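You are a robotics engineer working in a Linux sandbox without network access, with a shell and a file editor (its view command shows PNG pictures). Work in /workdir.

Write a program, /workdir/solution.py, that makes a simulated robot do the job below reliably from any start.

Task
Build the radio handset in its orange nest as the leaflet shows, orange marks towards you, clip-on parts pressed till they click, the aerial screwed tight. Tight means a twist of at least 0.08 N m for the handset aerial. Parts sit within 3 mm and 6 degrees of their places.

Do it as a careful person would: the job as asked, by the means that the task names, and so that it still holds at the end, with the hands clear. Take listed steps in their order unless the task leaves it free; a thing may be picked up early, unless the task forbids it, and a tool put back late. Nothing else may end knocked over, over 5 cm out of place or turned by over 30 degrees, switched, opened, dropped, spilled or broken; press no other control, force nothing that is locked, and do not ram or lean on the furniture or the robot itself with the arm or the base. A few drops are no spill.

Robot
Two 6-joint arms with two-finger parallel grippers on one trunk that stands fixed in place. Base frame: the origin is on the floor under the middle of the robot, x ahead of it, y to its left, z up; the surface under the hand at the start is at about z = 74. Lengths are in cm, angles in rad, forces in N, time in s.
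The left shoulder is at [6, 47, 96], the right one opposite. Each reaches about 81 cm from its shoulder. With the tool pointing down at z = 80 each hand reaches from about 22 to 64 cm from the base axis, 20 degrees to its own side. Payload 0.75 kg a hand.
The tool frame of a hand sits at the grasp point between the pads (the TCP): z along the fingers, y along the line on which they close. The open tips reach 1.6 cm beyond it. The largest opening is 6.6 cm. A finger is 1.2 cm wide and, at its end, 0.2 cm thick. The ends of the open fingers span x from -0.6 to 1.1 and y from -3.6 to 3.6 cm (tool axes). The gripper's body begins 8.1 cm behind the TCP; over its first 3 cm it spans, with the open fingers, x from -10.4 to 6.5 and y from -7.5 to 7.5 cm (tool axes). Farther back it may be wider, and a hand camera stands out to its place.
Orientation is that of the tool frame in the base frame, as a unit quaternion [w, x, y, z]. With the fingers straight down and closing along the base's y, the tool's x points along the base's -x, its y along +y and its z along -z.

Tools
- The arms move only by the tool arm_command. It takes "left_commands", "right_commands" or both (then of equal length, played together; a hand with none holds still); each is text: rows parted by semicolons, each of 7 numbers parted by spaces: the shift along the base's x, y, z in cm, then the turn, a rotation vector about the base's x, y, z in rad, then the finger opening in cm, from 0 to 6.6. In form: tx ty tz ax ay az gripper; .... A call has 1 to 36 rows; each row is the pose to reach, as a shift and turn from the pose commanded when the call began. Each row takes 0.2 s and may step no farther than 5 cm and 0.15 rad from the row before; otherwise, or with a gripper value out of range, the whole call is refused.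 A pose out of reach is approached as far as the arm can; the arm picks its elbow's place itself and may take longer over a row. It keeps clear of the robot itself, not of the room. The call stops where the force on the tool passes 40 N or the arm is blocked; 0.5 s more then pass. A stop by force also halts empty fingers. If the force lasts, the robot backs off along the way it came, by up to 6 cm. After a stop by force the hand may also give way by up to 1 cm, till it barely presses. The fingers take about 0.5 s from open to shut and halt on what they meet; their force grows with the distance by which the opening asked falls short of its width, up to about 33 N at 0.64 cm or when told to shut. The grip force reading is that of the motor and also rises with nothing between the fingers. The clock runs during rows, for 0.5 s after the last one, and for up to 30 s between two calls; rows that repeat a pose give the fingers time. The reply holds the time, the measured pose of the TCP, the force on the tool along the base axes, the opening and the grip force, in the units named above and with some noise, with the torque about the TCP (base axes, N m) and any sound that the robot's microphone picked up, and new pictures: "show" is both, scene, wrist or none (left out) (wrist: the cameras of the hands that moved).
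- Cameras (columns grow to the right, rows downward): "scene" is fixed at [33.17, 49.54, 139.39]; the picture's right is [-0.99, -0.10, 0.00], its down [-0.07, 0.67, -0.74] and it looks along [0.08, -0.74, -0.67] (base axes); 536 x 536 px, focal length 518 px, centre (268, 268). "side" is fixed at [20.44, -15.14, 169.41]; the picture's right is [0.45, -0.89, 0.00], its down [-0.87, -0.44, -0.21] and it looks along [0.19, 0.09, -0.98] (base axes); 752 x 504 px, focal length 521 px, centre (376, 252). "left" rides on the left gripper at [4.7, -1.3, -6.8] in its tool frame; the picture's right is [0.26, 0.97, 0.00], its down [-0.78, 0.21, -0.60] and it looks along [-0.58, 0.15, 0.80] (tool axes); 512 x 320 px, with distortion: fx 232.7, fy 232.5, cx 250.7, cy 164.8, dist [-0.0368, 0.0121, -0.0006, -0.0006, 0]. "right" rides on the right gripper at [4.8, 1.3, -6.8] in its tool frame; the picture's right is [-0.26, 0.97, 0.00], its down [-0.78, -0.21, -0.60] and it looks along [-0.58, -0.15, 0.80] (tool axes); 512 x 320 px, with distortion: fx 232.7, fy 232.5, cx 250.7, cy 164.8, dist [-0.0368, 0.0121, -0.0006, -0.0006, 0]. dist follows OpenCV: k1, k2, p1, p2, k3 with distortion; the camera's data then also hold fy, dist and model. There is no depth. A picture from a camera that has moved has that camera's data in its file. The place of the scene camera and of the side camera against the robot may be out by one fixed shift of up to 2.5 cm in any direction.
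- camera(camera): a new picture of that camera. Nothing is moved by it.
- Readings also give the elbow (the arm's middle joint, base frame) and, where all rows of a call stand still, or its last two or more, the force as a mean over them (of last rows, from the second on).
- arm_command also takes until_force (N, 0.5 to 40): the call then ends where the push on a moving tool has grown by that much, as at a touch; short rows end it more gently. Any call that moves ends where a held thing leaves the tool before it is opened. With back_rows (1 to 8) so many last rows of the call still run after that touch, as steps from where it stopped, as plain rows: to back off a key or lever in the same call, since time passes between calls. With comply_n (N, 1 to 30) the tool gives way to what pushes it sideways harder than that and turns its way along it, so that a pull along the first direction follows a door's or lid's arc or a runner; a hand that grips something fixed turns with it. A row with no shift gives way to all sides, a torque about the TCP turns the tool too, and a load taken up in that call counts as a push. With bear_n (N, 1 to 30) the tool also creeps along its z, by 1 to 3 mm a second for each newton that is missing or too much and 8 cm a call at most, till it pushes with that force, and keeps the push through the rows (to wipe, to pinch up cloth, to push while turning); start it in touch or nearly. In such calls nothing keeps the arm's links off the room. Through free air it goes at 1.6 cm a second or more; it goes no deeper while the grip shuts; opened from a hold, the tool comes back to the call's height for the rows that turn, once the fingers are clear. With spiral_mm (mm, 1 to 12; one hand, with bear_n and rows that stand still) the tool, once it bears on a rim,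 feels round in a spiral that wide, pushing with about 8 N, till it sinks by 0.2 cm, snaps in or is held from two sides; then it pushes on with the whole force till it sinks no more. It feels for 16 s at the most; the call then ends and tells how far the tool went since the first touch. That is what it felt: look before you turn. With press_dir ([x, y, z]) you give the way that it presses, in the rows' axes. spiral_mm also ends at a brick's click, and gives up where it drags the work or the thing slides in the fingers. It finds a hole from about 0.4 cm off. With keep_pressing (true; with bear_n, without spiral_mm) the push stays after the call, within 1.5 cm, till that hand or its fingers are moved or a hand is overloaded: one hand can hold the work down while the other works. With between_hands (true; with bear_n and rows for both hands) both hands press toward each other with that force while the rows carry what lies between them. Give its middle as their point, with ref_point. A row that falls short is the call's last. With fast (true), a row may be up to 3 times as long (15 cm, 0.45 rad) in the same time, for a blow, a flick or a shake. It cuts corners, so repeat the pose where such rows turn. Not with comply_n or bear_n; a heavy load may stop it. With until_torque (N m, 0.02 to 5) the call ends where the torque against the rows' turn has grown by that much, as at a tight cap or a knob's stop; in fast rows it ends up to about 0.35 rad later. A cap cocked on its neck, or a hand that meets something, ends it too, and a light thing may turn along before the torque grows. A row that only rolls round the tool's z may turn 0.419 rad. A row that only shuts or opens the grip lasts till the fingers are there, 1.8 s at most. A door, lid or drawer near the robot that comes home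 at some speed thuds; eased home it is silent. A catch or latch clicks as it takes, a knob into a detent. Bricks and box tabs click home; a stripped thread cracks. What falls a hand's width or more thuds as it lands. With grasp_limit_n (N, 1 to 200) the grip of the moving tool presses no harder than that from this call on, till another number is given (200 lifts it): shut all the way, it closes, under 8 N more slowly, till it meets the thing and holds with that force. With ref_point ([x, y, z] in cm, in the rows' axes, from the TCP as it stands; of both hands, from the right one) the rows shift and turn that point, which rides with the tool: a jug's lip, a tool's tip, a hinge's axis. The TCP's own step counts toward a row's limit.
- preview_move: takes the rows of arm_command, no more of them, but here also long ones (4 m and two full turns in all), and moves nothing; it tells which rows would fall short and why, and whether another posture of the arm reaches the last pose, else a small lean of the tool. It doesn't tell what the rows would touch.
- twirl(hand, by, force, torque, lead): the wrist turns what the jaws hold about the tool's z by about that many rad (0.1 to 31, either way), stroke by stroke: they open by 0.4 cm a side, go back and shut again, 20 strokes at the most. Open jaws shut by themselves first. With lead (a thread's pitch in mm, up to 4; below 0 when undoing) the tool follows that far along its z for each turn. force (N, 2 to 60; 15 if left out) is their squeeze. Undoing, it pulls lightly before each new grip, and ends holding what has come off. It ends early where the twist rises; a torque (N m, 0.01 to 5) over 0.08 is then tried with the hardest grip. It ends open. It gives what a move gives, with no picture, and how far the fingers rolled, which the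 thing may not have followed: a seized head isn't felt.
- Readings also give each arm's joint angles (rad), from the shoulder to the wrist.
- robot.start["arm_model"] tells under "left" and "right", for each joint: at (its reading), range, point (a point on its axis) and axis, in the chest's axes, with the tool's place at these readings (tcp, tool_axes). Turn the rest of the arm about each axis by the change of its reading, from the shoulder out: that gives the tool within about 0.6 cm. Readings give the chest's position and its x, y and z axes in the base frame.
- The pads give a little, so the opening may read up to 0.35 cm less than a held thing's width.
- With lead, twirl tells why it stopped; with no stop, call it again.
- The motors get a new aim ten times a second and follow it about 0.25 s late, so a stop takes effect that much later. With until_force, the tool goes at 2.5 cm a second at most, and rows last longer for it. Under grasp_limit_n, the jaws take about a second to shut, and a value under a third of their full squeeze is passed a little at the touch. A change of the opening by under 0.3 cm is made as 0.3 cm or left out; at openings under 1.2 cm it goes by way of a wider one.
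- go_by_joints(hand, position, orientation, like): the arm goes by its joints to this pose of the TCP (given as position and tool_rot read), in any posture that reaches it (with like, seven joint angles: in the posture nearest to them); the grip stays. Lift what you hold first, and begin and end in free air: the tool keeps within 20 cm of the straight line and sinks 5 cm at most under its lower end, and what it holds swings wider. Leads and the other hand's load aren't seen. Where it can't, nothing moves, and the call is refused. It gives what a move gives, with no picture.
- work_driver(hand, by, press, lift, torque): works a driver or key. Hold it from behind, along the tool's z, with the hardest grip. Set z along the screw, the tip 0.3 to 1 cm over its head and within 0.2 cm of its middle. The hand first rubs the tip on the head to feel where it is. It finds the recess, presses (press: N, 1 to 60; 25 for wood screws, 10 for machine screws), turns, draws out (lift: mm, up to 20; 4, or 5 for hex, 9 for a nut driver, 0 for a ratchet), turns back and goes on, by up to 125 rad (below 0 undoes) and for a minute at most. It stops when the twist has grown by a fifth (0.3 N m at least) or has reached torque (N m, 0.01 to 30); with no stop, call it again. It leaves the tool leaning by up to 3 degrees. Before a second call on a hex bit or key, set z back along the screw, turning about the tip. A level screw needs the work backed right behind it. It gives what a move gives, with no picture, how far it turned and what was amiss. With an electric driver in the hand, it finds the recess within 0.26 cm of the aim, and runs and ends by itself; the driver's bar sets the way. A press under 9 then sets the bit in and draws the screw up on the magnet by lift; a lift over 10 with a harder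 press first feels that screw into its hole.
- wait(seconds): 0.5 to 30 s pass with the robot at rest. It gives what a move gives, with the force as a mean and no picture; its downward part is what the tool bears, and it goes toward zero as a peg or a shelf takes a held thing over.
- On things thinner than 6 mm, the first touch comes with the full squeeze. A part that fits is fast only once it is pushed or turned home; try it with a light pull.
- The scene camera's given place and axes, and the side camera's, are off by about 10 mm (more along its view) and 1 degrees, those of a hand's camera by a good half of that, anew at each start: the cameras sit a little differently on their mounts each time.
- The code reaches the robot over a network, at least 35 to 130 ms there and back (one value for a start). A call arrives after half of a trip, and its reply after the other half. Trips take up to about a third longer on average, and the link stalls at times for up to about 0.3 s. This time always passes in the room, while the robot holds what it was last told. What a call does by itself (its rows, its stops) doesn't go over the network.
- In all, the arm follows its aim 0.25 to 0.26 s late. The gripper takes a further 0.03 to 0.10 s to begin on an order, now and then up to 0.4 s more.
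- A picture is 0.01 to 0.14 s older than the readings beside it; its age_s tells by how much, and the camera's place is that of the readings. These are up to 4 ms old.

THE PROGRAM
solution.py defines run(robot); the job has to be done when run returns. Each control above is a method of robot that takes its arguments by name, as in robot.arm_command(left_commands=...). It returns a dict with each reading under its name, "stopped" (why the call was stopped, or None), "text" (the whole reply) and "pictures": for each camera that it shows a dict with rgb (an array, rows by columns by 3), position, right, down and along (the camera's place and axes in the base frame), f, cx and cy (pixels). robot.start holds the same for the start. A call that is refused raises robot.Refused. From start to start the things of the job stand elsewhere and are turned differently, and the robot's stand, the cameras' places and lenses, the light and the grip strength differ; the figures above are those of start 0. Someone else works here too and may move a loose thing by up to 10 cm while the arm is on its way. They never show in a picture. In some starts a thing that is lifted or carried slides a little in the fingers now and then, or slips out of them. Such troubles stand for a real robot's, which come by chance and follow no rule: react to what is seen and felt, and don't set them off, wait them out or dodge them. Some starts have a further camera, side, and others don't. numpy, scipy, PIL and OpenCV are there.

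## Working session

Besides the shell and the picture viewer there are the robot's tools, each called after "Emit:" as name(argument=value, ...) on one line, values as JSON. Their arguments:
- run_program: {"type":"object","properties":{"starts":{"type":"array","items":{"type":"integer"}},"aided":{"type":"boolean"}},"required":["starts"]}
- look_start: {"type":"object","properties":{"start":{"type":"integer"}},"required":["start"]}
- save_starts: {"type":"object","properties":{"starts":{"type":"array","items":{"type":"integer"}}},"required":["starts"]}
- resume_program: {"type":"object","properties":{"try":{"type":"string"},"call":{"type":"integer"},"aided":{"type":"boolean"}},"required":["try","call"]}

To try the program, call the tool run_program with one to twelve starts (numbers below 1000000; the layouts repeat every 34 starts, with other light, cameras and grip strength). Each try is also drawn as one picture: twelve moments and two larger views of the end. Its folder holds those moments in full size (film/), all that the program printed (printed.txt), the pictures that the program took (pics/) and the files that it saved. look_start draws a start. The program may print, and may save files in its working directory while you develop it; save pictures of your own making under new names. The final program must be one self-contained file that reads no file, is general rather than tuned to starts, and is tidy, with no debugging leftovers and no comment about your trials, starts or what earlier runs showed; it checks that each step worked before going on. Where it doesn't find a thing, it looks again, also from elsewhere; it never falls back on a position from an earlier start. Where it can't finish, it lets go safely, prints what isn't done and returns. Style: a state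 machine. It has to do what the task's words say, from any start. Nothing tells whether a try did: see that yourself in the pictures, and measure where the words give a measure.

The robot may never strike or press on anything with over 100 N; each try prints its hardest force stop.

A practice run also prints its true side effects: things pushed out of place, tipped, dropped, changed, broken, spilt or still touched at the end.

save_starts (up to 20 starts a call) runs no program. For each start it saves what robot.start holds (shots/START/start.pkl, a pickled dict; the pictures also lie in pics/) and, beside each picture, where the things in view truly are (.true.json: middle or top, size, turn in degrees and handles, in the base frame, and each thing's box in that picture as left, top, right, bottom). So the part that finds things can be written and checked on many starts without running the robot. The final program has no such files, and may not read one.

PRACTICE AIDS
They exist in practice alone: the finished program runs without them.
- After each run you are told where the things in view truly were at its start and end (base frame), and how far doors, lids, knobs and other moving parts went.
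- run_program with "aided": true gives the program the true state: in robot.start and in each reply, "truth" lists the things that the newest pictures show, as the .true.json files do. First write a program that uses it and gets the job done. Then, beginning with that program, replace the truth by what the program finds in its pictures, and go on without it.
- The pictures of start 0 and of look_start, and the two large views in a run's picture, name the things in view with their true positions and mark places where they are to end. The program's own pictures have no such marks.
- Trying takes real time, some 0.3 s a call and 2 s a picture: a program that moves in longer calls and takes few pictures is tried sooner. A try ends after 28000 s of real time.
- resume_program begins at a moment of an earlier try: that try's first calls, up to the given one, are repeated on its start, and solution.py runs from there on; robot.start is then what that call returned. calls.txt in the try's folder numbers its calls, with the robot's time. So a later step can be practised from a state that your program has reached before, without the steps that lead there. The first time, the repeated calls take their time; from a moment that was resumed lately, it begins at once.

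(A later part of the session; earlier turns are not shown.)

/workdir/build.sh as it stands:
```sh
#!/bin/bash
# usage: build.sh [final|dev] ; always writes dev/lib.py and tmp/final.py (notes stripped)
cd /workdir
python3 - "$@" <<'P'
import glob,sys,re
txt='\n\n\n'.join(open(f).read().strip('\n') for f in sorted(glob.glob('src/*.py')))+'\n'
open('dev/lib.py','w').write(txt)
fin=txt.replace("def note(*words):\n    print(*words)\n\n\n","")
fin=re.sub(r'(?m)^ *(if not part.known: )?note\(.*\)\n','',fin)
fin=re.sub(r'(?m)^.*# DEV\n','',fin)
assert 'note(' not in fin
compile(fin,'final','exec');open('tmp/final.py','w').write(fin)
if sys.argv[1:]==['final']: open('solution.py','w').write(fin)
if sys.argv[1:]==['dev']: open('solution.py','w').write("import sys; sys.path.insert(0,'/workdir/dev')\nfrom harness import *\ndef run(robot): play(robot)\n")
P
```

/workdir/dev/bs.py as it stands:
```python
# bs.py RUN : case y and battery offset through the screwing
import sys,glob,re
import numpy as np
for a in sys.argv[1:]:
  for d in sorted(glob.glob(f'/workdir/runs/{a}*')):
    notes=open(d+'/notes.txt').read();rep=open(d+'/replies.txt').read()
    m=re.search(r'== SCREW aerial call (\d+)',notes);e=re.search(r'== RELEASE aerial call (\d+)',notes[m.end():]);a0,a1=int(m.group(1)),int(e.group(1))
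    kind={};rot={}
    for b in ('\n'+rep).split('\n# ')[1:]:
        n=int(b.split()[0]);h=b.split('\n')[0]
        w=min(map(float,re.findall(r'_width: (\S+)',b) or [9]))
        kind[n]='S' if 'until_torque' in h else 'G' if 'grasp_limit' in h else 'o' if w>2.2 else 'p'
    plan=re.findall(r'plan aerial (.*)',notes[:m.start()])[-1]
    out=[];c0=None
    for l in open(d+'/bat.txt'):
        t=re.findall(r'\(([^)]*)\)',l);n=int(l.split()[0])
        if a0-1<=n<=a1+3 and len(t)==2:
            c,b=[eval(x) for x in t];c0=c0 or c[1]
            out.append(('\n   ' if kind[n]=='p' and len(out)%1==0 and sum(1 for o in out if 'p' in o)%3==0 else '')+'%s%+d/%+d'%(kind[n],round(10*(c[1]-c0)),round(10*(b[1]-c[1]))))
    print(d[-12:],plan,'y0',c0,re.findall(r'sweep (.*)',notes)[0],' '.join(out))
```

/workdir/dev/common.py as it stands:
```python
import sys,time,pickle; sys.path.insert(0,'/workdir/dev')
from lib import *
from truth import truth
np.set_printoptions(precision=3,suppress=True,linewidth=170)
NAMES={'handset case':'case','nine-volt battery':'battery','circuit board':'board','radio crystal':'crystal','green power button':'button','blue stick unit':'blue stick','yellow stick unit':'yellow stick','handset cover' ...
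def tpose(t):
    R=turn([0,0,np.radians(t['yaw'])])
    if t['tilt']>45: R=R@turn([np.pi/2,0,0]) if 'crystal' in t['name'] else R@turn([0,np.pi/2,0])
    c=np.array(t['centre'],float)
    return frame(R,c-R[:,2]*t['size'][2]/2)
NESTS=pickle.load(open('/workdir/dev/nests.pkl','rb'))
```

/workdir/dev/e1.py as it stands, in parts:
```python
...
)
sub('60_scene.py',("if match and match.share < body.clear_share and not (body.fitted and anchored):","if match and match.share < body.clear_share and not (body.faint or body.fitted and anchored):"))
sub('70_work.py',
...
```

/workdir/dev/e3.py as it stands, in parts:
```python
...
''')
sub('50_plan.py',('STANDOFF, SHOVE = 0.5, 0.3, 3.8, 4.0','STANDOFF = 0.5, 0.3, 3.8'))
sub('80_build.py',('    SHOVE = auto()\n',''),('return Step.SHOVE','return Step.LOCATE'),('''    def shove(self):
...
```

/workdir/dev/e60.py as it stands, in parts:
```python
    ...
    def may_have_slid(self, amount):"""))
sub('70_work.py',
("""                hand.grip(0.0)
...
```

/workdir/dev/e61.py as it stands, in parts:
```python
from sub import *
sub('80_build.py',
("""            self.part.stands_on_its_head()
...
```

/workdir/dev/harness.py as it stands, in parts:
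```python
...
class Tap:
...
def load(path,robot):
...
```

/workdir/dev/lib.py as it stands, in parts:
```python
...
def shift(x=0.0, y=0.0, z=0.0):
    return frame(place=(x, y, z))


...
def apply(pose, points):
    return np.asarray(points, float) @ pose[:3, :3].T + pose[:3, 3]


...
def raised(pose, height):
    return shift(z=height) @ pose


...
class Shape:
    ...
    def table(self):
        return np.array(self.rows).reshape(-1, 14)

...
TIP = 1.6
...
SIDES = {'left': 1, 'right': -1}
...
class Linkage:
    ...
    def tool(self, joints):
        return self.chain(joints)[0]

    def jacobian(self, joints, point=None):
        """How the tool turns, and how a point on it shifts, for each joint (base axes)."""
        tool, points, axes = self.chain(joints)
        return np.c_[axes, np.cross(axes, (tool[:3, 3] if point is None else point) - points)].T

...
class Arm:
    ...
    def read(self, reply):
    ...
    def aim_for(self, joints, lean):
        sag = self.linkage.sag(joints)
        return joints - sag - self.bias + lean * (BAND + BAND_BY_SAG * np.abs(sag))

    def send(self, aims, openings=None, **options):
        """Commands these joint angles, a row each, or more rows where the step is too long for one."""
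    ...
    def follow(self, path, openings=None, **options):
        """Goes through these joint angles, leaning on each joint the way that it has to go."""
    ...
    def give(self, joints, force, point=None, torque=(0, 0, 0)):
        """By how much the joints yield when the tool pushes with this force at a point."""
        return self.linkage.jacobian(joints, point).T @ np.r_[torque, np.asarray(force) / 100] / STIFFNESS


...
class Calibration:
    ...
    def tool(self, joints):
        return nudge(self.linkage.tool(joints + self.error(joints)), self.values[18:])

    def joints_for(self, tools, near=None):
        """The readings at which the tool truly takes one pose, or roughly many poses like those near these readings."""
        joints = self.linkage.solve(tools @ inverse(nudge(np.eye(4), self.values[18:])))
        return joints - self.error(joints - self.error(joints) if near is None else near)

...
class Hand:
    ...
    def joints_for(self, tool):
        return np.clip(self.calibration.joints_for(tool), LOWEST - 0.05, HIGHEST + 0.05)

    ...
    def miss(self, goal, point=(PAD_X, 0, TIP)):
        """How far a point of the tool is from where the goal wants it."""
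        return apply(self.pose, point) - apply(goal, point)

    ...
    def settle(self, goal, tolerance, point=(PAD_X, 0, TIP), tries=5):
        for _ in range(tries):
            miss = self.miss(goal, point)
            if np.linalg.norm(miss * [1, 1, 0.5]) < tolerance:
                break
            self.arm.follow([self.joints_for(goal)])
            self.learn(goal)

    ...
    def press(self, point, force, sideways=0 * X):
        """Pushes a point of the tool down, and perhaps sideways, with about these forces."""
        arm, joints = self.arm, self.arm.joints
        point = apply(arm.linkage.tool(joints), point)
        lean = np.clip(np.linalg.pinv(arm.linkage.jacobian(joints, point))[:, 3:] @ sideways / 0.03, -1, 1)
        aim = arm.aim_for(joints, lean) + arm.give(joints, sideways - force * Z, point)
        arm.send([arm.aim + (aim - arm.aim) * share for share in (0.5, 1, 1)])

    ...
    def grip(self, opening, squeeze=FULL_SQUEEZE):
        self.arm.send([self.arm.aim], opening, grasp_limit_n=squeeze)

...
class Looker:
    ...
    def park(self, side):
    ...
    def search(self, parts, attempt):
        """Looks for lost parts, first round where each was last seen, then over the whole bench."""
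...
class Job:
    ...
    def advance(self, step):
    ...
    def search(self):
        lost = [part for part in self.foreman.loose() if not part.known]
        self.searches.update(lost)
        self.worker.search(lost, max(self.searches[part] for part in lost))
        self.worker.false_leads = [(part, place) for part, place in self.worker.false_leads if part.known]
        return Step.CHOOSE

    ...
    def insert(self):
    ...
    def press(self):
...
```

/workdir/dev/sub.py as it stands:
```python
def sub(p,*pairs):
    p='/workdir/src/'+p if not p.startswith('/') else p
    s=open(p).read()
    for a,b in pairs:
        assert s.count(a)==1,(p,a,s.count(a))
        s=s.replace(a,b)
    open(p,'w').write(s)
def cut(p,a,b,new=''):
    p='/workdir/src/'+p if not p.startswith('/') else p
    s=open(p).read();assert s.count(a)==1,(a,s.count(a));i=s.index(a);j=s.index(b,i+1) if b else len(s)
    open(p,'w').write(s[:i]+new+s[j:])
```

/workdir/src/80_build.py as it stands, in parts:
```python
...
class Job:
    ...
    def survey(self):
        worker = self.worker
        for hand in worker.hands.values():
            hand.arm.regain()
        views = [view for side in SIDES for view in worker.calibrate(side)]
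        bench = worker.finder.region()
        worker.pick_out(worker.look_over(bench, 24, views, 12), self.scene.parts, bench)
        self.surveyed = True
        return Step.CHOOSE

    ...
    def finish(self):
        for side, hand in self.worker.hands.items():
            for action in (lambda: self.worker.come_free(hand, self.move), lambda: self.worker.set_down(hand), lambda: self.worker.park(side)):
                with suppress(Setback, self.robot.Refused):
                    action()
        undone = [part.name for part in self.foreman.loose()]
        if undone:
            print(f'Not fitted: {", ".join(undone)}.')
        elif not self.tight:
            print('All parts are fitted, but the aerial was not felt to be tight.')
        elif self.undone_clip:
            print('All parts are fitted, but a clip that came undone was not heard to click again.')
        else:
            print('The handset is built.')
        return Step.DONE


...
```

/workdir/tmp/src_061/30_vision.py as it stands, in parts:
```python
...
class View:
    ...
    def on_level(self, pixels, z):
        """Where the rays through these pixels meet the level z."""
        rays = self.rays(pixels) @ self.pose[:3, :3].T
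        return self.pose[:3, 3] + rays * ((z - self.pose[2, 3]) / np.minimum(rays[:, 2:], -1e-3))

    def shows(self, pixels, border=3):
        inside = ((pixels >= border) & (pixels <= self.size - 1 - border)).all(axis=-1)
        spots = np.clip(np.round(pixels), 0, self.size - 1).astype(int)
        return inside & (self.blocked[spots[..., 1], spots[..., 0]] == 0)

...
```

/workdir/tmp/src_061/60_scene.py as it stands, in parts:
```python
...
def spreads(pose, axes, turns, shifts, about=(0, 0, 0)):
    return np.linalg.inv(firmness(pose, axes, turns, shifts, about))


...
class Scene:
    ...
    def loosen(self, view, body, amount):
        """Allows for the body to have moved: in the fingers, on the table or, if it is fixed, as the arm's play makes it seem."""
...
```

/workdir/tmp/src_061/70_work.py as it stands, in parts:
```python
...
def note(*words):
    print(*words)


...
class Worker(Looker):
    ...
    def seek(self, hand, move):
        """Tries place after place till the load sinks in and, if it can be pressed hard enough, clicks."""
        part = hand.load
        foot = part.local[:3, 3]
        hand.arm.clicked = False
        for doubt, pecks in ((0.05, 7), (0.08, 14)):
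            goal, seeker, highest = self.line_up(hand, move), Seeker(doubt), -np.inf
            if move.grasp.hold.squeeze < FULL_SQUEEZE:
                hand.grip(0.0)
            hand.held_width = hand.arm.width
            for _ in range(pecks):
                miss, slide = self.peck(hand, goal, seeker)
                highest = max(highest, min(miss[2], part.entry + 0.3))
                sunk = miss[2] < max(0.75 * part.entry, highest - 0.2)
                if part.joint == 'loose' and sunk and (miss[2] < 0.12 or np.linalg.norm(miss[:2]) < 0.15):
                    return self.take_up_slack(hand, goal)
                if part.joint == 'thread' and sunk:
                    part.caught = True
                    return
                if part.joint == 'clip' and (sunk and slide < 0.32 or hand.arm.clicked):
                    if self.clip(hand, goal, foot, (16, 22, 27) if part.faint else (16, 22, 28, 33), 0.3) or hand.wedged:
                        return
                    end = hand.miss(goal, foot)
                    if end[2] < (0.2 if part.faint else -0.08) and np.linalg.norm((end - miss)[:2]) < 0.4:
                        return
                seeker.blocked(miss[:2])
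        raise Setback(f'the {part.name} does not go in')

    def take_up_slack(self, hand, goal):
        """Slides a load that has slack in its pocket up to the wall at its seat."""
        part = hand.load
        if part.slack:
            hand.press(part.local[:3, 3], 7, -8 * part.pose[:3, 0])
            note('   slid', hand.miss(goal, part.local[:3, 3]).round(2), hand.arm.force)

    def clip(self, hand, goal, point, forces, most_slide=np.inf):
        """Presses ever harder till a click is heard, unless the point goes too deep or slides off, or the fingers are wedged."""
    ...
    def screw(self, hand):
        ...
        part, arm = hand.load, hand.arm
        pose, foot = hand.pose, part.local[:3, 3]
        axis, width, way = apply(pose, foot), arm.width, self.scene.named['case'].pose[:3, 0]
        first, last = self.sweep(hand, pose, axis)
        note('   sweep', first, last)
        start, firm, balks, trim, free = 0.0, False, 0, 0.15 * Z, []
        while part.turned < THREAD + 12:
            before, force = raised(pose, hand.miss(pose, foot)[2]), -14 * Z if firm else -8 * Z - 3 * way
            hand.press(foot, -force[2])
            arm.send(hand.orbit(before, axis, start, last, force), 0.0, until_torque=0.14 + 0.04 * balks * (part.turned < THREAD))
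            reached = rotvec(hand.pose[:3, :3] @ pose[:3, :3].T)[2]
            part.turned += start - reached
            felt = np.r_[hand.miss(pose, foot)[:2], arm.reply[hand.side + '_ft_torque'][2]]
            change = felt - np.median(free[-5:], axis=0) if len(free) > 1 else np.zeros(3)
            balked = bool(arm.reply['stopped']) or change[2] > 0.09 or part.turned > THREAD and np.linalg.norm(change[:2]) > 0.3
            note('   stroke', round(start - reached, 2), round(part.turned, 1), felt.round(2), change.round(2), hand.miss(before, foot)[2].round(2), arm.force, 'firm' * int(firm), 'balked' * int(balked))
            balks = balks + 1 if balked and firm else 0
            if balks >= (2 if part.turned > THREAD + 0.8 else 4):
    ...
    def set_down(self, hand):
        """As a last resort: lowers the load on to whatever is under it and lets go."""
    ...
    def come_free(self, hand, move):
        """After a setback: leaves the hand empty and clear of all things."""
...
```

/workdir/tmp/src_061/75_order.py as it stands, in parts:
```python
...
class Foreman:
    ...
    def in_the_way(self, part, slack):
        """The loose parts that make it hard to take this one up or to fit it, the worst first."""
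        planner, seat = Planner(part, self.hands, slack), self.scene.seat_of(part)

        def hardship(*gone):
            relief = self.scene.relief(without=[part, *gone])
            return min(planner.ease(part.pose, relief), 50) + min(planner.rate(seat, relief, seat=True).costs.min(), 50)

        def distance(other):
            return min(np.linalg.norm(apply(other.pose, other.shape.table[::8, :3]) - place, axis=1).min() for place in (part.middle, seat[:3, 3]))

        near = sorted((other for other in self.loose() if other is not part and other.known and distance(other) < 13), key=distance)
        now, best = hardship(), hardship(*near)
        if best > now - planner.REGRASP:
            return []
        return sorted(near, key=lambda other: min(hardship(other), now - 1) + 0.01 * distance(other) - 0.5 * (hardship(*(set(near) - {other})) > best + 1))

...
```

```bash
cd /workdir; cat > solution.py <<'E'
import sys; sys.path.insert(0,'/workdir/dev')
from harness import *
def run(robot):
    src='/workdir/runs/061_start146';robot=Tap(robot,308,pickle.load(open(src+'/start.pkl','rb')));job,at=load(src+'/ck_308.pkl',robot)
    hand,w=job.hand,job.worker;arm=hand.arm;way=job.scene.named['case'].pose[:3,0]
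    pose,width=raised(hand.pose,0.1),arm.width;foot=hand.load.local[:3,3]
    def now():
        t={NAMES.get(t['name']):t['centre'][1] for t in arm.reply['truth']};return '%s/%s'%(t.get('case'),t.get('battery'))
    def cycles(sign,off,draw,wide,n):
        a,d=(hand.joints_for(shift(*(k*sign*way))@pose) for k in (-off,draw))
        o=width+wide;out=[]
        for k in range(n):
            arm.follow([a,a,a],o);m=hand.miss(pose,foot)[1]
            hand.grip(0.0);k1=now()
            arm.follow([d,d,d],[0,0,o])
            out.append('%.2f %s %s'%(m,k1,now()))
        print(sign,off,wide,' | '.join(out))
    arm.lean=np.zeros(6);hand.press(TIP*Z,0);hand.grip(width+0.85);hand.settle(pose,0.1,foot)
    for side in SIDES: r=robot.wait(seconds=0.5)
    r=robot.arm_command(right_commands='0 0 0 0 0 0 %.2f'%(width+0.85),show='both');arm.read(r);print(now())
    for off,wide in((0.3,1.6),(0.2,0.85),(0.45,2.0)):
        for sign in (1,-1): cycles(sign,off,0.2,wide,4)
E
```

```text
(no output)
```

Emit:
resume_program(try="061_start146", call=308, aided=true)

```text
start 146: the program ran to its end; ended at 1114 s after 77 calls; force stops 0; side effects: none; picture: runs/064_start146/film.png
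truly, at the start (base frame, cm): handset case middle [59.8, 24.8, 74.8], turned 105.0 degrees; nine-volt battery middle [64.0, -3.5, 74.8], turned 112.0 degrees; circuit board middle [40.8, 23.1, 74.8], turned -6.0 degrees; radio crystal middle [38.0, -21.6, 74.4], turned 50.0 degrees; green power button middle [62.8, 3.9, 74.6], turned -30.0 degrees; blue stick unit middle [41.5, -28.0, 75.3], turned 125.0 degrees; yellow stick unit middle [45.5, -20.6, 75.3], turned -93.0 degrees; handset cover middle [55.1, -21.5, 76.0], turned 85.0 degrees; handset aerial middle [61.2, -13.9, 78.5], turned -92.0 degrees; red lamp lens middle [36.8, 6.0, 74.7], turned -150.0 degrees; blue thumb cap middle [59.2, -2.7, 74.7], turned -156.0 degrees; yellow thumb cap middle [41.5, -10.4, 74.7], turned 7.0 degrees; new white gear middle [45.2, 35.5, 75.1], turned -90.0 degrees
truly, at the end (base frame, cm): handset case middle [51.7, -2.9, 75.4], turned -90.0 degrees; circuit board middle [51.7, -2.9, 76.6], turned -90.0 degrees; green power button middle [50.4, -4.0, 78.3], turned 112.0 degrees; blue stick unit middle [51.7, 1.3, 78.6], turned 180.0 degrees; yellow stick unit middle [51.7, -7.1, 78.6], turned 180.0 degrees; handset cover middle [51.7, -2.9, 77.8], turned -90.0 degrees; handset aerial middle [53.2, -2.9, 83.5], turned -25.0 degrees; red lamp lens middle [36.8, 6.0, 74.7], turned -150.0 degrees; blue thumb cap middle [38.7, 0.3, 74.7], turned 176.0 degrees; yellow thumb cap middle [41.5, -10.4, 74.7], turned 7.0 degrees; handset leaflet middle [81.9, 0.3, 87.3], turned -98.0 degrees; new white gear middle [45.2, 35.5, 75.1], turned -90.0 degrees; red thumb nut middle [52.2, 52.0, 80.3], turned -90.0 degrees; clear bridge middle [52.2, 52.0, 79.1], turned -90.0 degrees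; green gear middle [52.2, 45.9, 76.2], turned -90.0 degrees; blue gear middle [52.2, 52.0, 76.8], turned -90.0 degrees
-3.0/None
1 0.3 1.6 0.16 -2.9/None -3.0/None | -0.05 -3.0/None -3.0/None | 0.12 -2.9/None -3.0/None | 0.11 -2.9/None -3.0/None
-1 0.3 1.6 -0.37 -3.0/None -3.0/None | -0.15 -3.0/None -2.9/None | -0.19 -3.0/None -2.9/None | -0.28 -3.0/None -2.9/None
1 0.2 0.85 0.23 -3.0/None -3.0/None | -0.04 -2.9/None -3.0/None | 0.07 -2.9/None -3.0/None | 0.05 -2.9/None -3.0/None
-1 0.2 0.85 -0.29 -3.0/None -2.9/None | -0.11 -3.0/None -2.9/None | -0.16 -3.0/None -3.0/None | -0.19 -3.0/None -2.9/None
1 0.45 2.0 0.22 -2.9/None -3.0/None | 0.35 -2.9/None -3.0/None | 0.19 -3.0/None -3.0/None | 0.25 -3.0/None -3.0/None
-1 0.45 2.0 -0.33 -3.0/None -3.0/None | -0.46 -3.0/None -3.0/None | -0.38 -3.1/None -2.9/None | -0.41 -3.1/None -2.9/None
```

```bash
cd /workdir; cd dev; cat > e62.py <<'E'
from sub import *
sub('70_work.py',("""            hand.press(foot, -force[2])
""","""            hand.press(foot, -force[2], -force * [1, 1, 0])
"""))
E
python3 e62.py; cd ..; ./build.sh; cat > solution.py <<'E'
import sys; sys.path.insert(0,'/workdir/dev')
from harness import *
def run(robot):
    src='/workdir/runs/061_start146';robot=Tap(robot,237,pickle.load(open(src+'/start.pkl','rb')));job,at=load(src+'/ck_237.pkl',robot)
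    hand,w=job.hand,job.worker;arm=hand.arm;way=job.scene.named['case'].pose[:3,0]
    note('== SCREW aerial call 237 t 0 cpu 0');note('   plan aerial x');print(job.advance(at),job.tight);note('== RELEASE aerial call',robot.n,'t 0 cpu 0')
    foot=hand.load.local[:3,3];width=arm.width
    def now():
        t={NAMES.get(t['name']):t for t in arm.reply['truth']};return '%s/%s%s'%(t['case']['centre'][1],t.get('battery',{'centre':[0,0]})['centre'][1],'!' if t['case']['tilt'] or t['case']['centre'][2]>75.45 else '')
    arm.lean=np.zeros(6);hand.press(foot,4);print(now())
    q=arm.joints;pt=apply(arm.linkage.tool(q),foot)
    def aim(side,down):
        lean=np.clip(np.linalg.pinv(arm.linkage.jacobian(q,pt))[:,3:]@side/0.03,-1,1)
        return arm.aim_for(q,lean)+arm.give(q,side-down*Z,pt)
    def held(sign,back,fore,down,n):
        b,f,m=aim(sign*back*way,down),aim(-sign*fore*way,down),aim(0*way,down);out=[]
        for k in range(n):
            arm.send([m,m+(b-m)*.4,m+(b-m)*.7,b,b,f,f]*3);out.append(now())
        print('held',sign,back,fore,down,*out,arm.force)
    for back,fore,down in((3,5,6),(3,8,8),(4,12,12)):
        for sign in (-1,1): held(sign,back,fore,down,3)
    pose=raised(hand.pose,0.2);arm.lean=np.zeros(6);hand.press(foot,0);pose=raised(hand.pose,0.2)
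    def kicks(sign,off,draw,wide,n):
        a,d=(hand.joints_for(shift(*(k*sign*way))@pose) for k in (-off,draw));o=width+wide;out=[]
        for k in range(n):
            arm.follow([a,a,a],o);m=hand.miss(pose,foot)[1]
            hand.grip(0.0);k1=now()
            arm.follow([a+(d-a)*s for s in (.25,.5,.75,1,1,1)],[0]*5+[o]);out.append('%.2f %s'%(m,k1))
        print('kick',sign,off,wide,' | '.join(out))
    for off,wide in((0.3,1.6),):
        for sign in (-1,1,-1,1): kicks(sign,off,0.25,wide,4)
E
```

```text
(no output)
```

Emit:
resume_program(try="061_start146", call=237, aided=true)

```text
start 146: the program ran to its end; ended at 1193 s after 139 calls; force stops 0; side effects: none; picture: runs/065_start146/film.png
truly, at the start (base frame, cm): handset case middle [59.8, 24.8, 74.8], turned 105.0 degrees; nine-volt battery middle [64.0, -3.5, 74.8], turned 112.0 degrees; circuit board middle [40.8, 23.1, 74.8], turned -6.0 degrees; radio crystal middle [38.0, -21.6, 74.4], turned 50.0 degrees; green power button middle [62.8, 3.9, 74.6], turned -30.0 degrees; blue stick unit middle [41.5, -28.0, 75.3], turned 125.0 degrees; yellow stick unit middle [45.5, -20.6, 75.3], turned -93.0 degrees; handset cover middle [55.1, -21.5, 76.0], turned 85.0 degrees; handset aerial middle [61.2, -13.9, 78.5], turned -92.0 degrees; red lamp lens middle [36.8, 6.0, 74.7], turned -150.0 degrees; blue thumb cap middle [59.2, -2.7, 74.7], turned -156.0 degrees; yellow thumb cap middle [41.5, -10.4, 74.7], turned 7.0 degrees; new white gear middle [45.2, 35.5, 75.1], turned -90.0 degrees
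truly, at the end (base frame, cm): handset case middle [51.6, -3.0, 75.4], turned -90.0 degrees; nine-volt battery middle [51.6, -3.3, 75.8], turned -91.0 degrees; circuit board middle [51.6, -3.0, 76.6], turned -90.0 degrees; radio crystal middle [52.7, -3.0, 77.7], turned 90.0 degrees; green power button middle [50.3, -4.1, 78.3], turned 112.0 degrees; blue stick unit middle [51.7, 1.2, 78.6], turned 180.0 degrees; yellow stick unit middle [51.6, -7.2, 78.6], turned 180.0 degrees; handset cover middle [51.6, -3.0, 77.8], turned -90.0 degrees; handset aerial middle [53.1, -3.0, 83.5], turned -18.0 degrees; red lamp lens middle [36.8, 6.0, 74.7], turned -150.0 degrees; blue thumb cap middle [38.7, 0.3, 74.7], turned 176.0 degrees; yellow thumb cap middle [41.5, -10.4, 74.7], turned 7.0 degrees; handset leaflet middle [81.9, 0.3, 87.3], turned -98.0 degrees; new white gear middle [45.2, 35.5, 75.1], turned -90.0 degrees; red thumb nut middle [52.2, 52.0, 80.3], turned -90.0 degrees; clear bridge middle [52.2, 52.0, 79.1], turned -90.0 degrees
Step.RELEASE True
-3.0/-3.2
held -1 3 5 6 -3.0/-3.3 -3.0/-3.3 -3.1/-3.3 [-2.9  1.3  2.3]
held 1 3 5 6 -2.9/-3.2 -2.9/-3.2 -2.9/-3.2 [-2.5 -8.1  9.8]
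held -1 3 8 8 -3.1/-3.3 -3.1/-3.3 -3.1/-3.3 [10.6 19.   3.3]
held 1 3 8 8 -2.9/-3.2 -2.9/-3.2 -2.9/-3.2 [ -9.9 -18.6  12.5]
held -1 4 12 12 -3.1/-3.3 -3.1/-3.3 -3.1/-3.3 [ 5.5 18.1 10.3]
held 1 4 12 12 -2.9/-3.2 -2.9/-3.1 -2.9/-3.1 [ -8.9 -20.6  16.9]
kick -1 0.3 1.6 -0.28 -3.0/-3.3! | -0.24 -3.0/-3.3! | -0.37 -3.1/-3.4! | -0.37 -3.1/-3.4!
kick 1 0.3 1.6 0.21 -2.9/-3.2 | -0.02 -2.9/-3.3 | 0.07 -2.9/-3.2 | 0.01 -2.9/-3.2
kick -1 0.3 1.6 -0.39 -3.0/-3.4! | -0.45 -3.1/-3.4! | -0.30 -3.0/-3.4 | -0.27 -3.0/-3.2!
kick 1 0.3 1.6 0.15 -2.9/-3.0 | -0.05 -3.0/-3.1 | -0.03 -3.0/-3.2 | -0.01 -3.0/-3.2
```

```bash
cd /workdir/dev; python3 bs.py 065; grep stroke ../runs/065_start146/notes.txt | cut -c1-130
```

```text
   stroke 0.69 0.7 [-0.05  0.09  0.13] [0. 0. 0.] -0.03 [-6.3 -9.1  8.3]  
   stroke 1.39 2.1 [-0.12  0.12  0.14] [0. 0. 0.] -0.04 [ -6.  -10.8   8.9]  
   stroke 1.4 3.5 [-0.04  0.13  0.17] [0.05 0.03 0.04] -0.02 [-6.1 -9.6  8. ]  
   stroke 1.4 4.9 [-0.05  0.14  0.11] [ 0.    0.03 -0.03] -0.03 [ -7.8 -11.7  10.3]  
   stroke 1.4 6.3 [0.01 0.12 0.08] [ 0.06 -0.   -0.06] -0.02 [ -6.3 -10.3   8.8]  
   stroke 1.4 7.7 [-0.04  0.1   0.11] [ 0.01 -0.01 -0.02] -0.06 [ -5.4 -11.4   7.8]  
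   stroke 1.4 9.1 [-0.1   0.11  0.1 ] [-0.06 -0.   -0.01] -0.05 [ -7.2 -10.8   9.2]  
   stroke 1.4 10.5 [-0.07  0.12  0.12] [-0.03  0.    0.01] -0.02 [ -7.5 -11.4   9.4]  
   stroke 1.4 11.9 [-0.06  0.11  0.11] [-0.01 -0.01  0.  ] -0.05 [ -7.5 -11.3   9.8]  
   stroke 1.4 13.3 [-0.02  0.1   0.08] [ 0.04 -0.02 -0.03] -0.09 [-5.5 -9.2  8.5]  
   stroke 1.39 14.7 [-0.12  0.11  0.13] [-0.06 -0.01  0.02] -0.04 [ -6.5 -10.7   8.4]  
   stroke 1.4 16.1 [-0.11  0.11  0.09] [-0.04 -0.   -0.02] -0.05 [ -8.2 -12.1  10.2]  
   stroke 1.4 17.4 [-0.03  0.12  0.11] [0.04 0.01 0.  ] -0.01 [ -6.1 -10.4   9.5]  
   stroke 1.39 18.8 [-0.03  0.12  0.16] [0.03 0.   0.05] -0.16 [ -4.9 -10.4   8.1]  
   stroke 0.29 19.1 [ 0.07  0.08 -0.26] [ 0.1  -0.03 -0.37] -0.14 [7.4 8.1 2. ] firm balked
   stroke 0.24 19.4 [ 0.03  0.08 -0.2 ] [ 0.07 -0.03 -0.31] -0.23 [7.4 7.5 1.6] firm balked
   stroke 0.55 19.9 [-0.12  0.08 -0.3 ] [-0.09 -0.03 -0.41] -0.47 [6.9 9.  1.6] firm balkedTraceback (most recent call last):
  File "/workdir/dev/bs.py", line 13, in <module>
    plan=re.findall(r'plan aerial (.*)',notes[:m.start()])[-1]
         ~~~~~~~~~~~~~~~~~~~~~~~~~~~~~~~~~~~~~~~~~~~~~~~~~^^^^
IndexError: list index out of range
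```

```bash
cd /workdir; cp tmp/src_061/70_work.py src/70_work.py; diff -r src tmp/src_061 && echo same; ./build.sh final; python3 - <<'E'
import ast,re,collections
src=open('/workdir/solution.py').read();tree=ast.parse(src)
words=collections.Counter(re.findall(r'[A-Za-z_]\w*',src))
steps={n.lower() for n in re.findall(r'(\w+) = auto',src)}
for n in ast.walk(tree):
    names=[]
    if isinstance(n,(ast.FunctionDef,ast.ClassDef)): names=[n.name]
    if isinstance(n,(ast.Import,ast.ImportFrom)): names=[a.asname or a.name for a in n.names]
    if isinstance(n,ast.Name) and isinstance(n.ctx,ast.Store): names=[n.id]
    if isinstance(n,ast.Attribute) and isinstance(n.ctx,ast.Store): names=[n.attr]
    for x in names:
        if words[x]==1 and x not in steps: print('once',x,n.lineno)
    if isinstance(n,ast.FunctionDef):
        loads={m.id for m in ast.walk(n) if isinstance(m,ast.Name) and isinstance(m.ctx,ast.Load)}
        for m in ast.walk(n):
            v=m.id if isinstance(m,ast.Name) and isinstance(m.ctx,ast.Store) else m.arg if isinstance(m,ast.arg) else None
            if v and v not in loads and v not in('_','self'): print('unused local',n.name,v,m.lineno)
loads={n.attr for n in ast.walk(tree) if isinstance(n,ast.Attribute) and isinstance(n.ctx,ast.Load)}
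print('attrs never read',{n.attr for n in ast.walk(tree) if isinstance(n,ast.Attribute) and isinstance(n.ctx,ast.Store)}-loads)
print('long',[(i+1,len(l)) for i,l in enumerate(src.split('\n')) if len(l)>140])
print([l for l in src.split('\n') if re.search(r'\bopen\(|truth|debug|TODO|trial|start \d|pickle',l)])
print(len(src.split('\n')))
E
sed -n 1,18p solution.py; grep -n "^ *#" solution.py | cut -c1-170
```

```text
same
once on_level 538
unused local take_up_slack goal 2269
attrs never read {'force'}
long [(1244, 144), (1275, 148), (1594, 142), (2458, 147), (2464, 155), (2699, 143)]
[]
2718
"""Builds the radio handset in its nest. Lengths are in cm, angles in rad, forces in N."""

from collections import Counter
from contextlib import suppress
from dataclasses import dataclass, field
from enum import Enum, auto
from functools import cache, cached_property
from itertools import cycle, product

import cv2
import numpy as np
from scipy.spatial import ConvexHull
from scipy.spatial.transform import Rotation

PAINTS = ['plain', 'dark', 'light', 'orange', 'yellow', 'green', 'blue', 'red', 'screw']
PIXEL_ORIGIN = 0.5


19:# ---------------------------------------------------------------- geometry
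252:# ---------------------------------------------------------------- the kit
253:# A part's own axes: x to the user's right, -y towards the user, z up from its underside.
494:# ---------------------------------------------------------------- matching shapes to pictures
496:# What rises across an outline towards the inside of a thing of each paint, as weights of red, green and blue.
499:# The middle and half width of the hues from orange to red, in degrees.
757:# ---------------------------------------------------------------- the gripper
761:# Sections of a finger: z, then its span along x and, from the pad outwards, along y.
765:# The faces of the gripper's body: the rail, the hand camera, the block that stands out opposite, and the wrist.
769:# How far forward and up the trunk reaches, and the balls round the gripper (x, y, z, radius) that the robot keeps clear of it.
828:# ---------------------------------------------------------------- the arms
838:# The joints are springs (N m per rad) that sag under the arm's weight and stick within a band (rad).
986:# ---------------------------------------------------------------- what is known, and how well
1089:# ---------------------------------------------------------------- planning grasps
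1093:# For fingertips, fingers and body: the margin kept sideways, and the least and an ample height over things.
1215:    # Where parts are best laid down, and where else: x from the nest, y from the robot.
1311:# ---------------------------------------------------------------- moving a hand
1514:# ---------------------------------------------------------------- keeping track of things
1681:# ---------------------------------------------------------------- finding things
1683:# What gives a thing away from above: its paint, the height and half width of the spot, and the spot's place on it.
1865:# ---------------------------------------------------------------- looking round
1871:    # Where the left camera stands to see the nest, and the bearing of the picture's top; the right one mirrors it.
2050:# ---------------------------------------------------------------- taking parts up and fitting them
2417:# ---------------------------------------------------------------- what to move next
2492:# ---------------------------------------------------------------- the job
```

```bash
cd /workdir; sed -n '534,544p;1244p;1275p;1594p' solution.py; grep -n "on_level" src/*.py dev/*.py | cut -c1-80 | head -5; grep -n "\.force" src/*.py | grep -v note | cut -c1-160
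```

```text
        matrix = np.array([[self.focal[0], 0, self.middle[0]], [0, self.focal[1], self.middle[1]], [0, 0, 1]])
        flat = cv2.undistortPoints(np.asarray(pixels, float).reshape(-1, 1, 2), matrix, self.lens).reshape(-1, 2)
        return np.c_[flat, np.ones(len(flat))]

    def on_level(self, pixels, z):
        """Where the rays through these pixels meet the level z."""
        rays = self.rays(pixels) @ self.pose[:3, :3].T
        return self.pose[:3, 3] + rays * ((z - self.pose[2, 3]) / np.minimum(rays[:, 2:], -1e-3))

    def shows(self, pixels, border=3):
        inside = ((pixels >= border) & (pixels <= self.size - 1 - border)).all(axis=-1)
            cost += 3 * (np.einsum('nij,ij->n', these[:, :3, :3], tool[:3, :3]) > 2.93) * (np.linalg.norm((these - tool)[:, :3, 3], axis=1) < 5)
                cost = np.where(room > 0.8, 4 * np.maximum(0, 2.8 - room), np.inf) + 10 * np.maximum(0, 28.5 - places[:, 0] - footprint[:, 0].min())
            self.belief.loosen(body, amount ** 2 * spreads(body.pose, np.eye(3), (0.002, 0.002, 0.04), (0.13, 0.13, 0.02), body.shape.centre))
src/30_vision.py:45:    def on_level(self, pixels, z):
dev/lib.py:538:    def on_level(self, pixels, z):
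dev/nests.py:12:            P=v.on_level(np.argwhere(lab==k)[:,::-1],74.4)[:,:2]
dev/nests2.py:18:            P=v.on_level(np.argwhere(lab==k)[:,::-1],74.4)[:,:2
src/40_arm.py:104:        self.force = np.array(reply.get(self.side + '_mean force', reply[self.side + '_wrist_force']), float)
```

```bash
cd /workdir/dev; grep -n "\.rays(" ../src/*.py | cut -c1-120; cat > e63.py <<'E'
from sub import *
cut('30_vision.py',"    def on_level(","    def shows(")
sub('40_arm.py',("""reply[self.side + '_wrist_force']), float)
""","""reply[self.side + '_wrist_force']), float)  # DEV
"""))
sub('70_work.py',("return self.take_up_slack(hand, goal)","return self.take_up_slack(hand)"),("def take_up_slack(self, hand, goal):","def take_up_slack(self, hand):"),
("""            note('   slid', hand.miss(goal, part.local[:3, 3]).round(2), hand.arm.force)
""",""))
sub('50_plan.py',("""            cost += 3 * (np.einsum('nij,ij->n', these[:, :3, :3], tool[:3, :3]) > 2.93) * (np.linalg.norm((these - tool)[:, :3, 3], axis=1) < 5)""",
"""            near = np.linalg.norm((these - tool)[:, :3, 3], axis=1) < 5
            cost += 3 * near * (np.einsum('nij,ij->n', these[:, :3, :3], tool[:3, :3]) > 2.93)"""),
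("""np.inf) + 10 * np.maximum(0, 28.5""","""np.inf)
                cost += 10 * np.maximum(0, 28.5"""))
sub('60_scene.py',("""            self.belief.loosen(body, amount ** 2 * spreads(body.pose, np.eye(3), (0.002, 0.002, 0.04), (0.13, 0.13, 0.02), body.shape.centre))""",
"""            cov = spreads(body.pose, np.eye(3), (0.002, 0.002, 0.04), (0.13, 0.13, 0.02), body.shape.centre)
            self.belief.loosen(body, amount ** 2 * cov)"""))
sub('75_order.py',("""            return min(np.linalg.norm(apply(other.pose, other.shape.table[::8, :3]) - place, axis=1).min() for place in (part.middle, seat[:3, 3]))""",
"""            points = apply(other.pose, other.shape.table[::8, :3])
            return min(np.linalg.norm(points - place, axis=1).min() for place in (part.middle, seat[:3, 3]))

        def relief_by_shifting(other):
            needed = hardship(*(set(near) - {other})) > best + 1
            return now - min(hardship(other), now - 1) + 0.5 * needed - 0.01 * distance(other)"""),
("""        return sorted(near, key=lambda other: min(hardship(other), now - 1) + 0.01 * distance(other) - 0.5 * (hardship(*(set(near) - {other})) > best + 1))""",
"""        return sorted(near, key=relief_by_shifting, reverse=True)"""))
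sub('75_order.py',("def relief_by_shifting(","def gain("),("key=relief_by_shifting","key=gain"))
sub('80_build.py',("""        for side, hand in self.worker.hands.items():
            for action in (lambda: self.worker.come_free(hand, self.move), lambda: self.worker.set_down(hand), lambda: self.worker.park(side)):""",
"""        worker = self.worker
        for side, hand in worker.hands.items():
            for action in (lambda: worker.come_free(hand, self.move), lambda: worker.set_down(hand), lambda: worker.park(side)):"""))
E
python3 e63.py; cd ..; ./build.sh final; cat src/50_plan.py
```

```text
../src/30_vision.py:47:        rays = self.rays(pixels) @ self.pose[:3, :3].T
../src/30_vision.py:220:    ray = view.rays(view.project(middle) + moves[best])[0]
# ---------------------------------------------------------------- planning grasps

PLAY, SEAT_PLAY, STANDOFF = 0.5, 0.3, 3.8
SKEWS = np.radians([0, -12, 12, -25, 25, -35, 35, -45, 45])
# For fingertips, fingers and body: the margin kept sideways, and the least and an ample height over things.
CLEARANCES = ((0.06, 0.1, 0.3), (0.35, 0.3, 1.0), (0.9, 0.6, 4.0))


@dataclass
class Grasp:
    """The tool's pose in a part's axes, the width between the pads, and what speaks against it."""
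    pose: np.ndarray
    width: float
    hold: Hold
    cost: float


@cache
def grasps_of(part):
    """Ways to hold a part; most of those that its symmetry makes of them are left out."""
    grasps = []
    for hold in part.holds:
        spans, found = np.array(hold.spans), []
        width, middle = np.ptp(spans[hold.axis]), spans.mean(axis=1)
        spans[hold.axis] = middle[hold.axis]
        face = lattice(*spans, 0.1)
        area = np.prod(np.delete(np.ptp(spans, axis=1), hold.axis)) / len(face)
        sides, arc = ((1, -1), 360 / part.symmetry) if hold.axis == 2 or part.symmetry == 1 else ((1,), 360)
        for side, angle, point, depth in product(sides, np.radians(np.arange(0, arc, 7.5)), hold.points, (-0.2, 0.0, 0.2, 0.45, 0.8)):
            across = side * np.eye(3)[hold.axis]
            forward = turn(angle * across) @ np.eye(3)[hold.axis - 1]
            rotation = np.c_[np.cross(across, forward), across, forward]
            pose = frame(rotation, point - rotation @ [PAD_X, 0, TIP - depth])
            x, _, z = apply(inverse(pose), face).T
            covered = area * ((z < TIP) & (z > 0) & (np.abs(x - PAD_X) < 0.5 + 0.25 * (TIP - z))).sum()
            if covered > 0.22:
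                cost = hold.cost + 0.5 / covered + 0.12 * (point[0] - part.shape.centre[0]) ** 2
                found += [Grasp(spun(pose, yaw, middle), width, hold, cost) for yaw in hold.yaws]
        gripper = placed(np.array([grasp.pose for grasp in found]), np.vstack(gripper_points(width + 0.1, width + 2 * PLAY)))
        grasps += [grasp for grasp, touches in zip(found, part.shape.holds(gripper, grow=0.02).any(axis=1)) if not touches]
    return grasps


class Relief:
    """How high things stand over the table. Round the bench, leaflets and other kits are taken to rise, except up to where a part lies."""

    CELL, CORNER, CELLS = 0.125, np.array([12.0, -62.0]), np.array([640, 992])

    def __init__(self, nest, things, clearings):
        self.nest, self.level = nest, nest[2]
        self.xs, self.ys = ((self.CORNER[k] + self.CELL * np.arange(self.CELLS[k])).astype(np.float32) for k in (0, 1))
        x, y = self.xs[:, None] - np.float32(nest[0]), self.ys - np.float32(nest[1])
        ground = np.maximum(np.clip(2 * (x - 15), 0, 27), np.clip(np.abs(y) - 34.5, 0, 9))
        for place, radius in clearings:
            if place[0] + radius > nest[0] + 15 or abs(place[1] - nest[1]) + radius > 34.5:
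                away = np.hypot(np.maximum(0, self.xs[:, None] - np.float32(place[0])), self.ys - np.float32(place[1]))
                ground = np.minimum(ground, 2 * np.maximum(0, away - np.float32(radius)))
        self.heights, self.grown = ground + np.float32(self.level), {}
        for shape, pose in things:
            for corners in shape.corners:
                corners = apply(pose, corners)
                cells = self.cells(corners)
                low, high = cells.min(axis=0), cells.max(axis=0) + 1
                window = self.heights[low[0]:high[0], low[1]:high[1]]
                outline = cv2.convexHull((cells - low)[:, ::-1].astype(np.int32))
                np.maximum(window, cv2.fillConvexPoly(np.zeros_like(window), outline, float(corners[:, 2].max())), out=window)

    def cells(self, points):
        return np.clip(((points[..., :2] - self.CORNER) / self.CELL).astype(int), 0, self.CELLS - 1)

    def height(self, points, margin):
        """How high the highest thing within the margin of each point stands."""
        if margin not in self.grown:
            size = 2 * int(np.ceil(margin / self.CELL)) + 1
            self.grown[margin] = cv2.dilate(self.heights, cv2.getStructuringElement(cv2.MORPH_ELLIPSE, (size, size)))
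        cells = self.cells(points)
        return self.grown[margin][cells[..., 0], cells[..., 1]]

    def headroom(self, poses, points, margin):
        """For each pose, the least height of the points over all that lies within the margin of them."""
        points = placed(poses, points)
        return (points[..., 2] - self.height(points, margin)).min(axis=1)

    def crowding(self, tools, width, opening, slack=1.0, standoff=0.0):
        """What speaks against tool poses for want of room, also so far before them; without bound where there is none."""
        cost = np.zeros(len(tools))
        for points, (margin, least, ample) in zip(gripper_points(round(width, 1), round(opening, 1)), CLEARANCES):
            left = np.isfinite(cost)
            room = self.headroom(tools[left], points, margin * slack)
            if ample > 1 and standoff:
                room = np.minimum(room, self.headroom(tools[left] @ shift(z=-standoff), points, margin * slack))
            cost[left] += np.where(room > least * slack, 3 * np.maximum(0, 1 - room / ample) ** 2, np.inf)
        return cost

    @cached_property
    def space(self):
        """How far each place on the bench is from its edge and from the nearest thing."""
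        free = (self.heights < self.level + 0.1) & (self.xs[:, None] > self.nest[0] - 20.5) & (self.ys > self.nest[1] - 28)
        return self.CELL * cv2.distanceTransform(free.astype(np.uint8), cv2.DIST_L2, 5)


@dataclass
class Rating:
    """For a part at a pose, and for each hand and grasp: the cost of holding it so, the tool's pose and its opening."""
    pose: np.ndarray
    costs: np.ndarray
    tools: np.ndarray
    openings: np.ndarray


@dataclass
class Move:
    """One hand takes a part up with the tool at reach (the part's axes), and to the target with the tool at drop."""
    side: str
    grasp: Grasp
    reach: np.ndarray
    opening: float
    target: np.ndarray
    drop: np.ndarray
    cost: float


class Planner:
    """Finds the cheapest chain of grasps that takes a part to its seat, by way of free places on the table if need be."""

    REGRASP = 7.0
    # Where parts are best laid down, and where else: x from the nest, y from the robot.
    HOMES = (((-13, 0), (-13, 16), (-13, -16)), ((-2, 22), (-2, -20), (-13, 28), (-13, -26)))

    def __init__(self, part, hands, slack=1.0, grasps=None):
        self.part, self.hands, self.slack, self.grasps = part, hands, slack, grasps or grasps_of(part)
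        self.poses = np.array([grasp.pose for grasp in self.grasps])
        self.widths = np.array([grasp.width for grasp in self.grasps])
        self.costs = np.array([grasp.cost for grasp in self.grasps])
        self.firm = np.array([grasp.hold.firm for grasp in self.grasps])

    def rate(self, pose, relief, seat=False, skews=(0.0,)):
        """With skews, the fingers may also meet the part askew and turn it as they close."""
        turns = self.part.turns()
        tools = (pose @ turns)[:, None] @ self.poses
        pads = tools[..., :3, :3] @ [PAD_X, 0, TIP - 0.5] + tools[..., :3, 3]
        tools = np.concatenate([frame(turn(skew * Z)) @ tools for skew in skews])
        tools[..., :3, 3] = np.tile(pads, (len(skews), 1, 1)) - tools[..., :3, :3] @ [PAD_X, 0, TIP - 0.5]
        skew = np.abs(np.repeat(skews, len(turns)))[:, None] + 0 * self.widths
        spans = self.widths / np.cos(skew) + 1.6 * np.tan(skew)
        possible = (np.abs(tools[..., 2, 1]) < 0.15) & (tools[..., 2, 2] < -0.5) & (spans < WIDEST - 0.6)
        possible &= self.firm | (not seat)
        openings = np.minimum(spans + 2 * (SEAT_PLAY if seat else PLAY * (0.5 + 0.5 * self.slack)), WIDEST)
        these = tools[possible]
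        tilt = np.arcsin(these[:, 2, 0])
        joints, cost = map(np.array, zip(*(hand.postures(these, 6 if seat else 2) for hand in self.hands)))
        if self.part.caught:
            cost += 3 * np.abs(tilt) / np.maximum(np.sin(joints[..., 4]), 0.1)
        cost += np.where(tilt < 0, 4.0 if seat else 2.5, 2.0) * tilt ** 2 + 12 * skew[possible]
        for tool in self.part.mishaps:
            near = np.linalg.norm((these - tool)[:, :3, 3], axis=1) < 5
            cost += 3 * near * (np.einsum('nij,ij->n', these[:, :3, :3], tool[:3, :3]) > 2.93)
        sizes = np.c_[np.broadcast_to(self.widths, possible.shape)[possible], openings[possible]]
        for size in np.unique(sizes, axis=0):
            left = (sizes == size).all(axis=1) & np.isfinite(cost).any(axis=0)
            cost[:, left] += relief.crowding(these[left], *size, self.slack, 0 if seat else STANDOFF)
        costs = np.full((len(cost), *possible.shape), np.inf)
        costs[:, possible] = cost
        if self.part.caught:
            costs = sum(np.minimum(np.roll(costs, k, axis=1), np.inf if abs(k) < 2 else 15) for k in range(-3, 4)) / 7
        best = costs.argmin(axis=1), np.arange(len(self.grasps))
        return Rating(pose, costs.min(axis=1), tools[best], openings[best])

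    def rate_askew(self, pose, relief):
        rating = self.rate(pose, relief, skews=SKEWS[:5])
        return rating if (rating.costs + self.costs).min() < 14 else self.rate(pose, relief, skews=SKEWS)

    def ease(self, pose, relief):
        """The least cost of taking the part up from this pose."""
        return (self.rate_askew(pose, relief).costs + self.costs).min()

    def stops(self, relief, homes, rests, height=0.0):
        """Ratings of the poses in which the part could be laid down, on the free places nearest to some homes."""
        part, poses = self.part, []
        places = relief.nest + lattice((-19, 12), (-26, 32), (0, 0), 1.0)
        block = part.shape.block(1.5)
        ways = [np.hypot(places[:, 0] - max(relief.nest[0] + x, 31), places[:, 1] - y) for x, y in homes]
        for rest in rests:
            for yaw in np.radians(range(0, 360 // part.symmetry if abs(rest[2, 2]) > 0.99 else 360, 15)):
                pose = part.resting(turn(yaw * Z) @ rest, height * Z)
                footprint = np.unique(apply(pose, block).round(1) * [1, 1, 0], axis=0)
                room = relief.space[tuple(relief.cells(places[:, None] + footprint).T)].min(axis=0)
                cost = np.where(room > 0.8, 4 * np.maximum(0, 2.8 - room), np.inf)
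                cost += 10 * np.maximum(0, 28.5 - places[:, 0] - footprint[:, 0].min())
                poses += [shift(*places[k]) @ pose for k in {(cost + way).argmin() for way in ways} if np.isfinite(cost[k])]
        return [self.rate(pose, relief) for pose in poses]

    def link(self, source, target):
        costs = source.costs + target.costs + self.costs
        hand, index = best = np.unravel_index(costs.argmin(), costs.shape)
        return Move(self.hands[hand].side, self.grasps[index], inverse(source.pose) @ source.tools[best], source.openings[best],
                    target.pose, target.tools[best], costs[best])

    def chain(self, source, relief, seat, later=None):
        """The moves, or none where there is no way; given a later relief, the part is to wait on the table till then."""
        last = self.rate(seat, later or relief, seat=True)
        chains = [] if later else [[self.link(self.rate(source, relief), last)]]
        if chains and chains[0][0].cost < self.REGRASP + 4:
            return chains[0]
        first = self.rate_askew(source, relief)
        if not np.isfinite(first.costs.min() + last.costs.min()):
            return []
        stops = []
        for homes in self.HOMES:
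            stops += self.stops(relief, homes, self.part.rests[:2])
            heads, tails = [self.link(first, stop) for stop in stops], [self.link(stop, last) for stop in stops]
            chains += zip(heads, tails)
            if min(map(self.price, chains), default=np.inf) > 2 * self.REGRASP + 8:
                cheapest = [np.argsort([move.cost for move in moves])[:40] for moves in (heads, tails)]
                chains += [(heads[a], self.link(stops[a], stops[b]), tails[b]) for a, b in product(*cheapest)]
            if min(map(self.price, chains), default=np.inf) < first.costs.min() + last.costs.min() + 2 * self.REGRASP + 8:
                break
        best = min(chains, key=self.price, default=[])
        return list(best) if np.isfinite(self.price(best)) else []

    def price(self, chain):
        return sum(move.cost for move in chain) + self.REGRASP * (len(chain) - 1) if chain else np.inf
```

```bash
cd /workdir/dev; OPENBLAS_NUM_THREADS=1 timeout 500 python3 plansim.py 1 10 20 2>&1 | tail -5 | cut -c1-300; cd ..; grep -c "note(\|DEV" solution.py; python3 -c "import solution" && cp solution.py tmp/fallback_066.py; rm -rf tmp/src_066; cp -r src tmp/src_066
```

```text
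10  n=19 75s aer*2 bat*!15 blucap*5 cry8 but>13 blusti9 yelsti7 aer7
20  n=18 67s but*19 cry7 blusti>8
0
```

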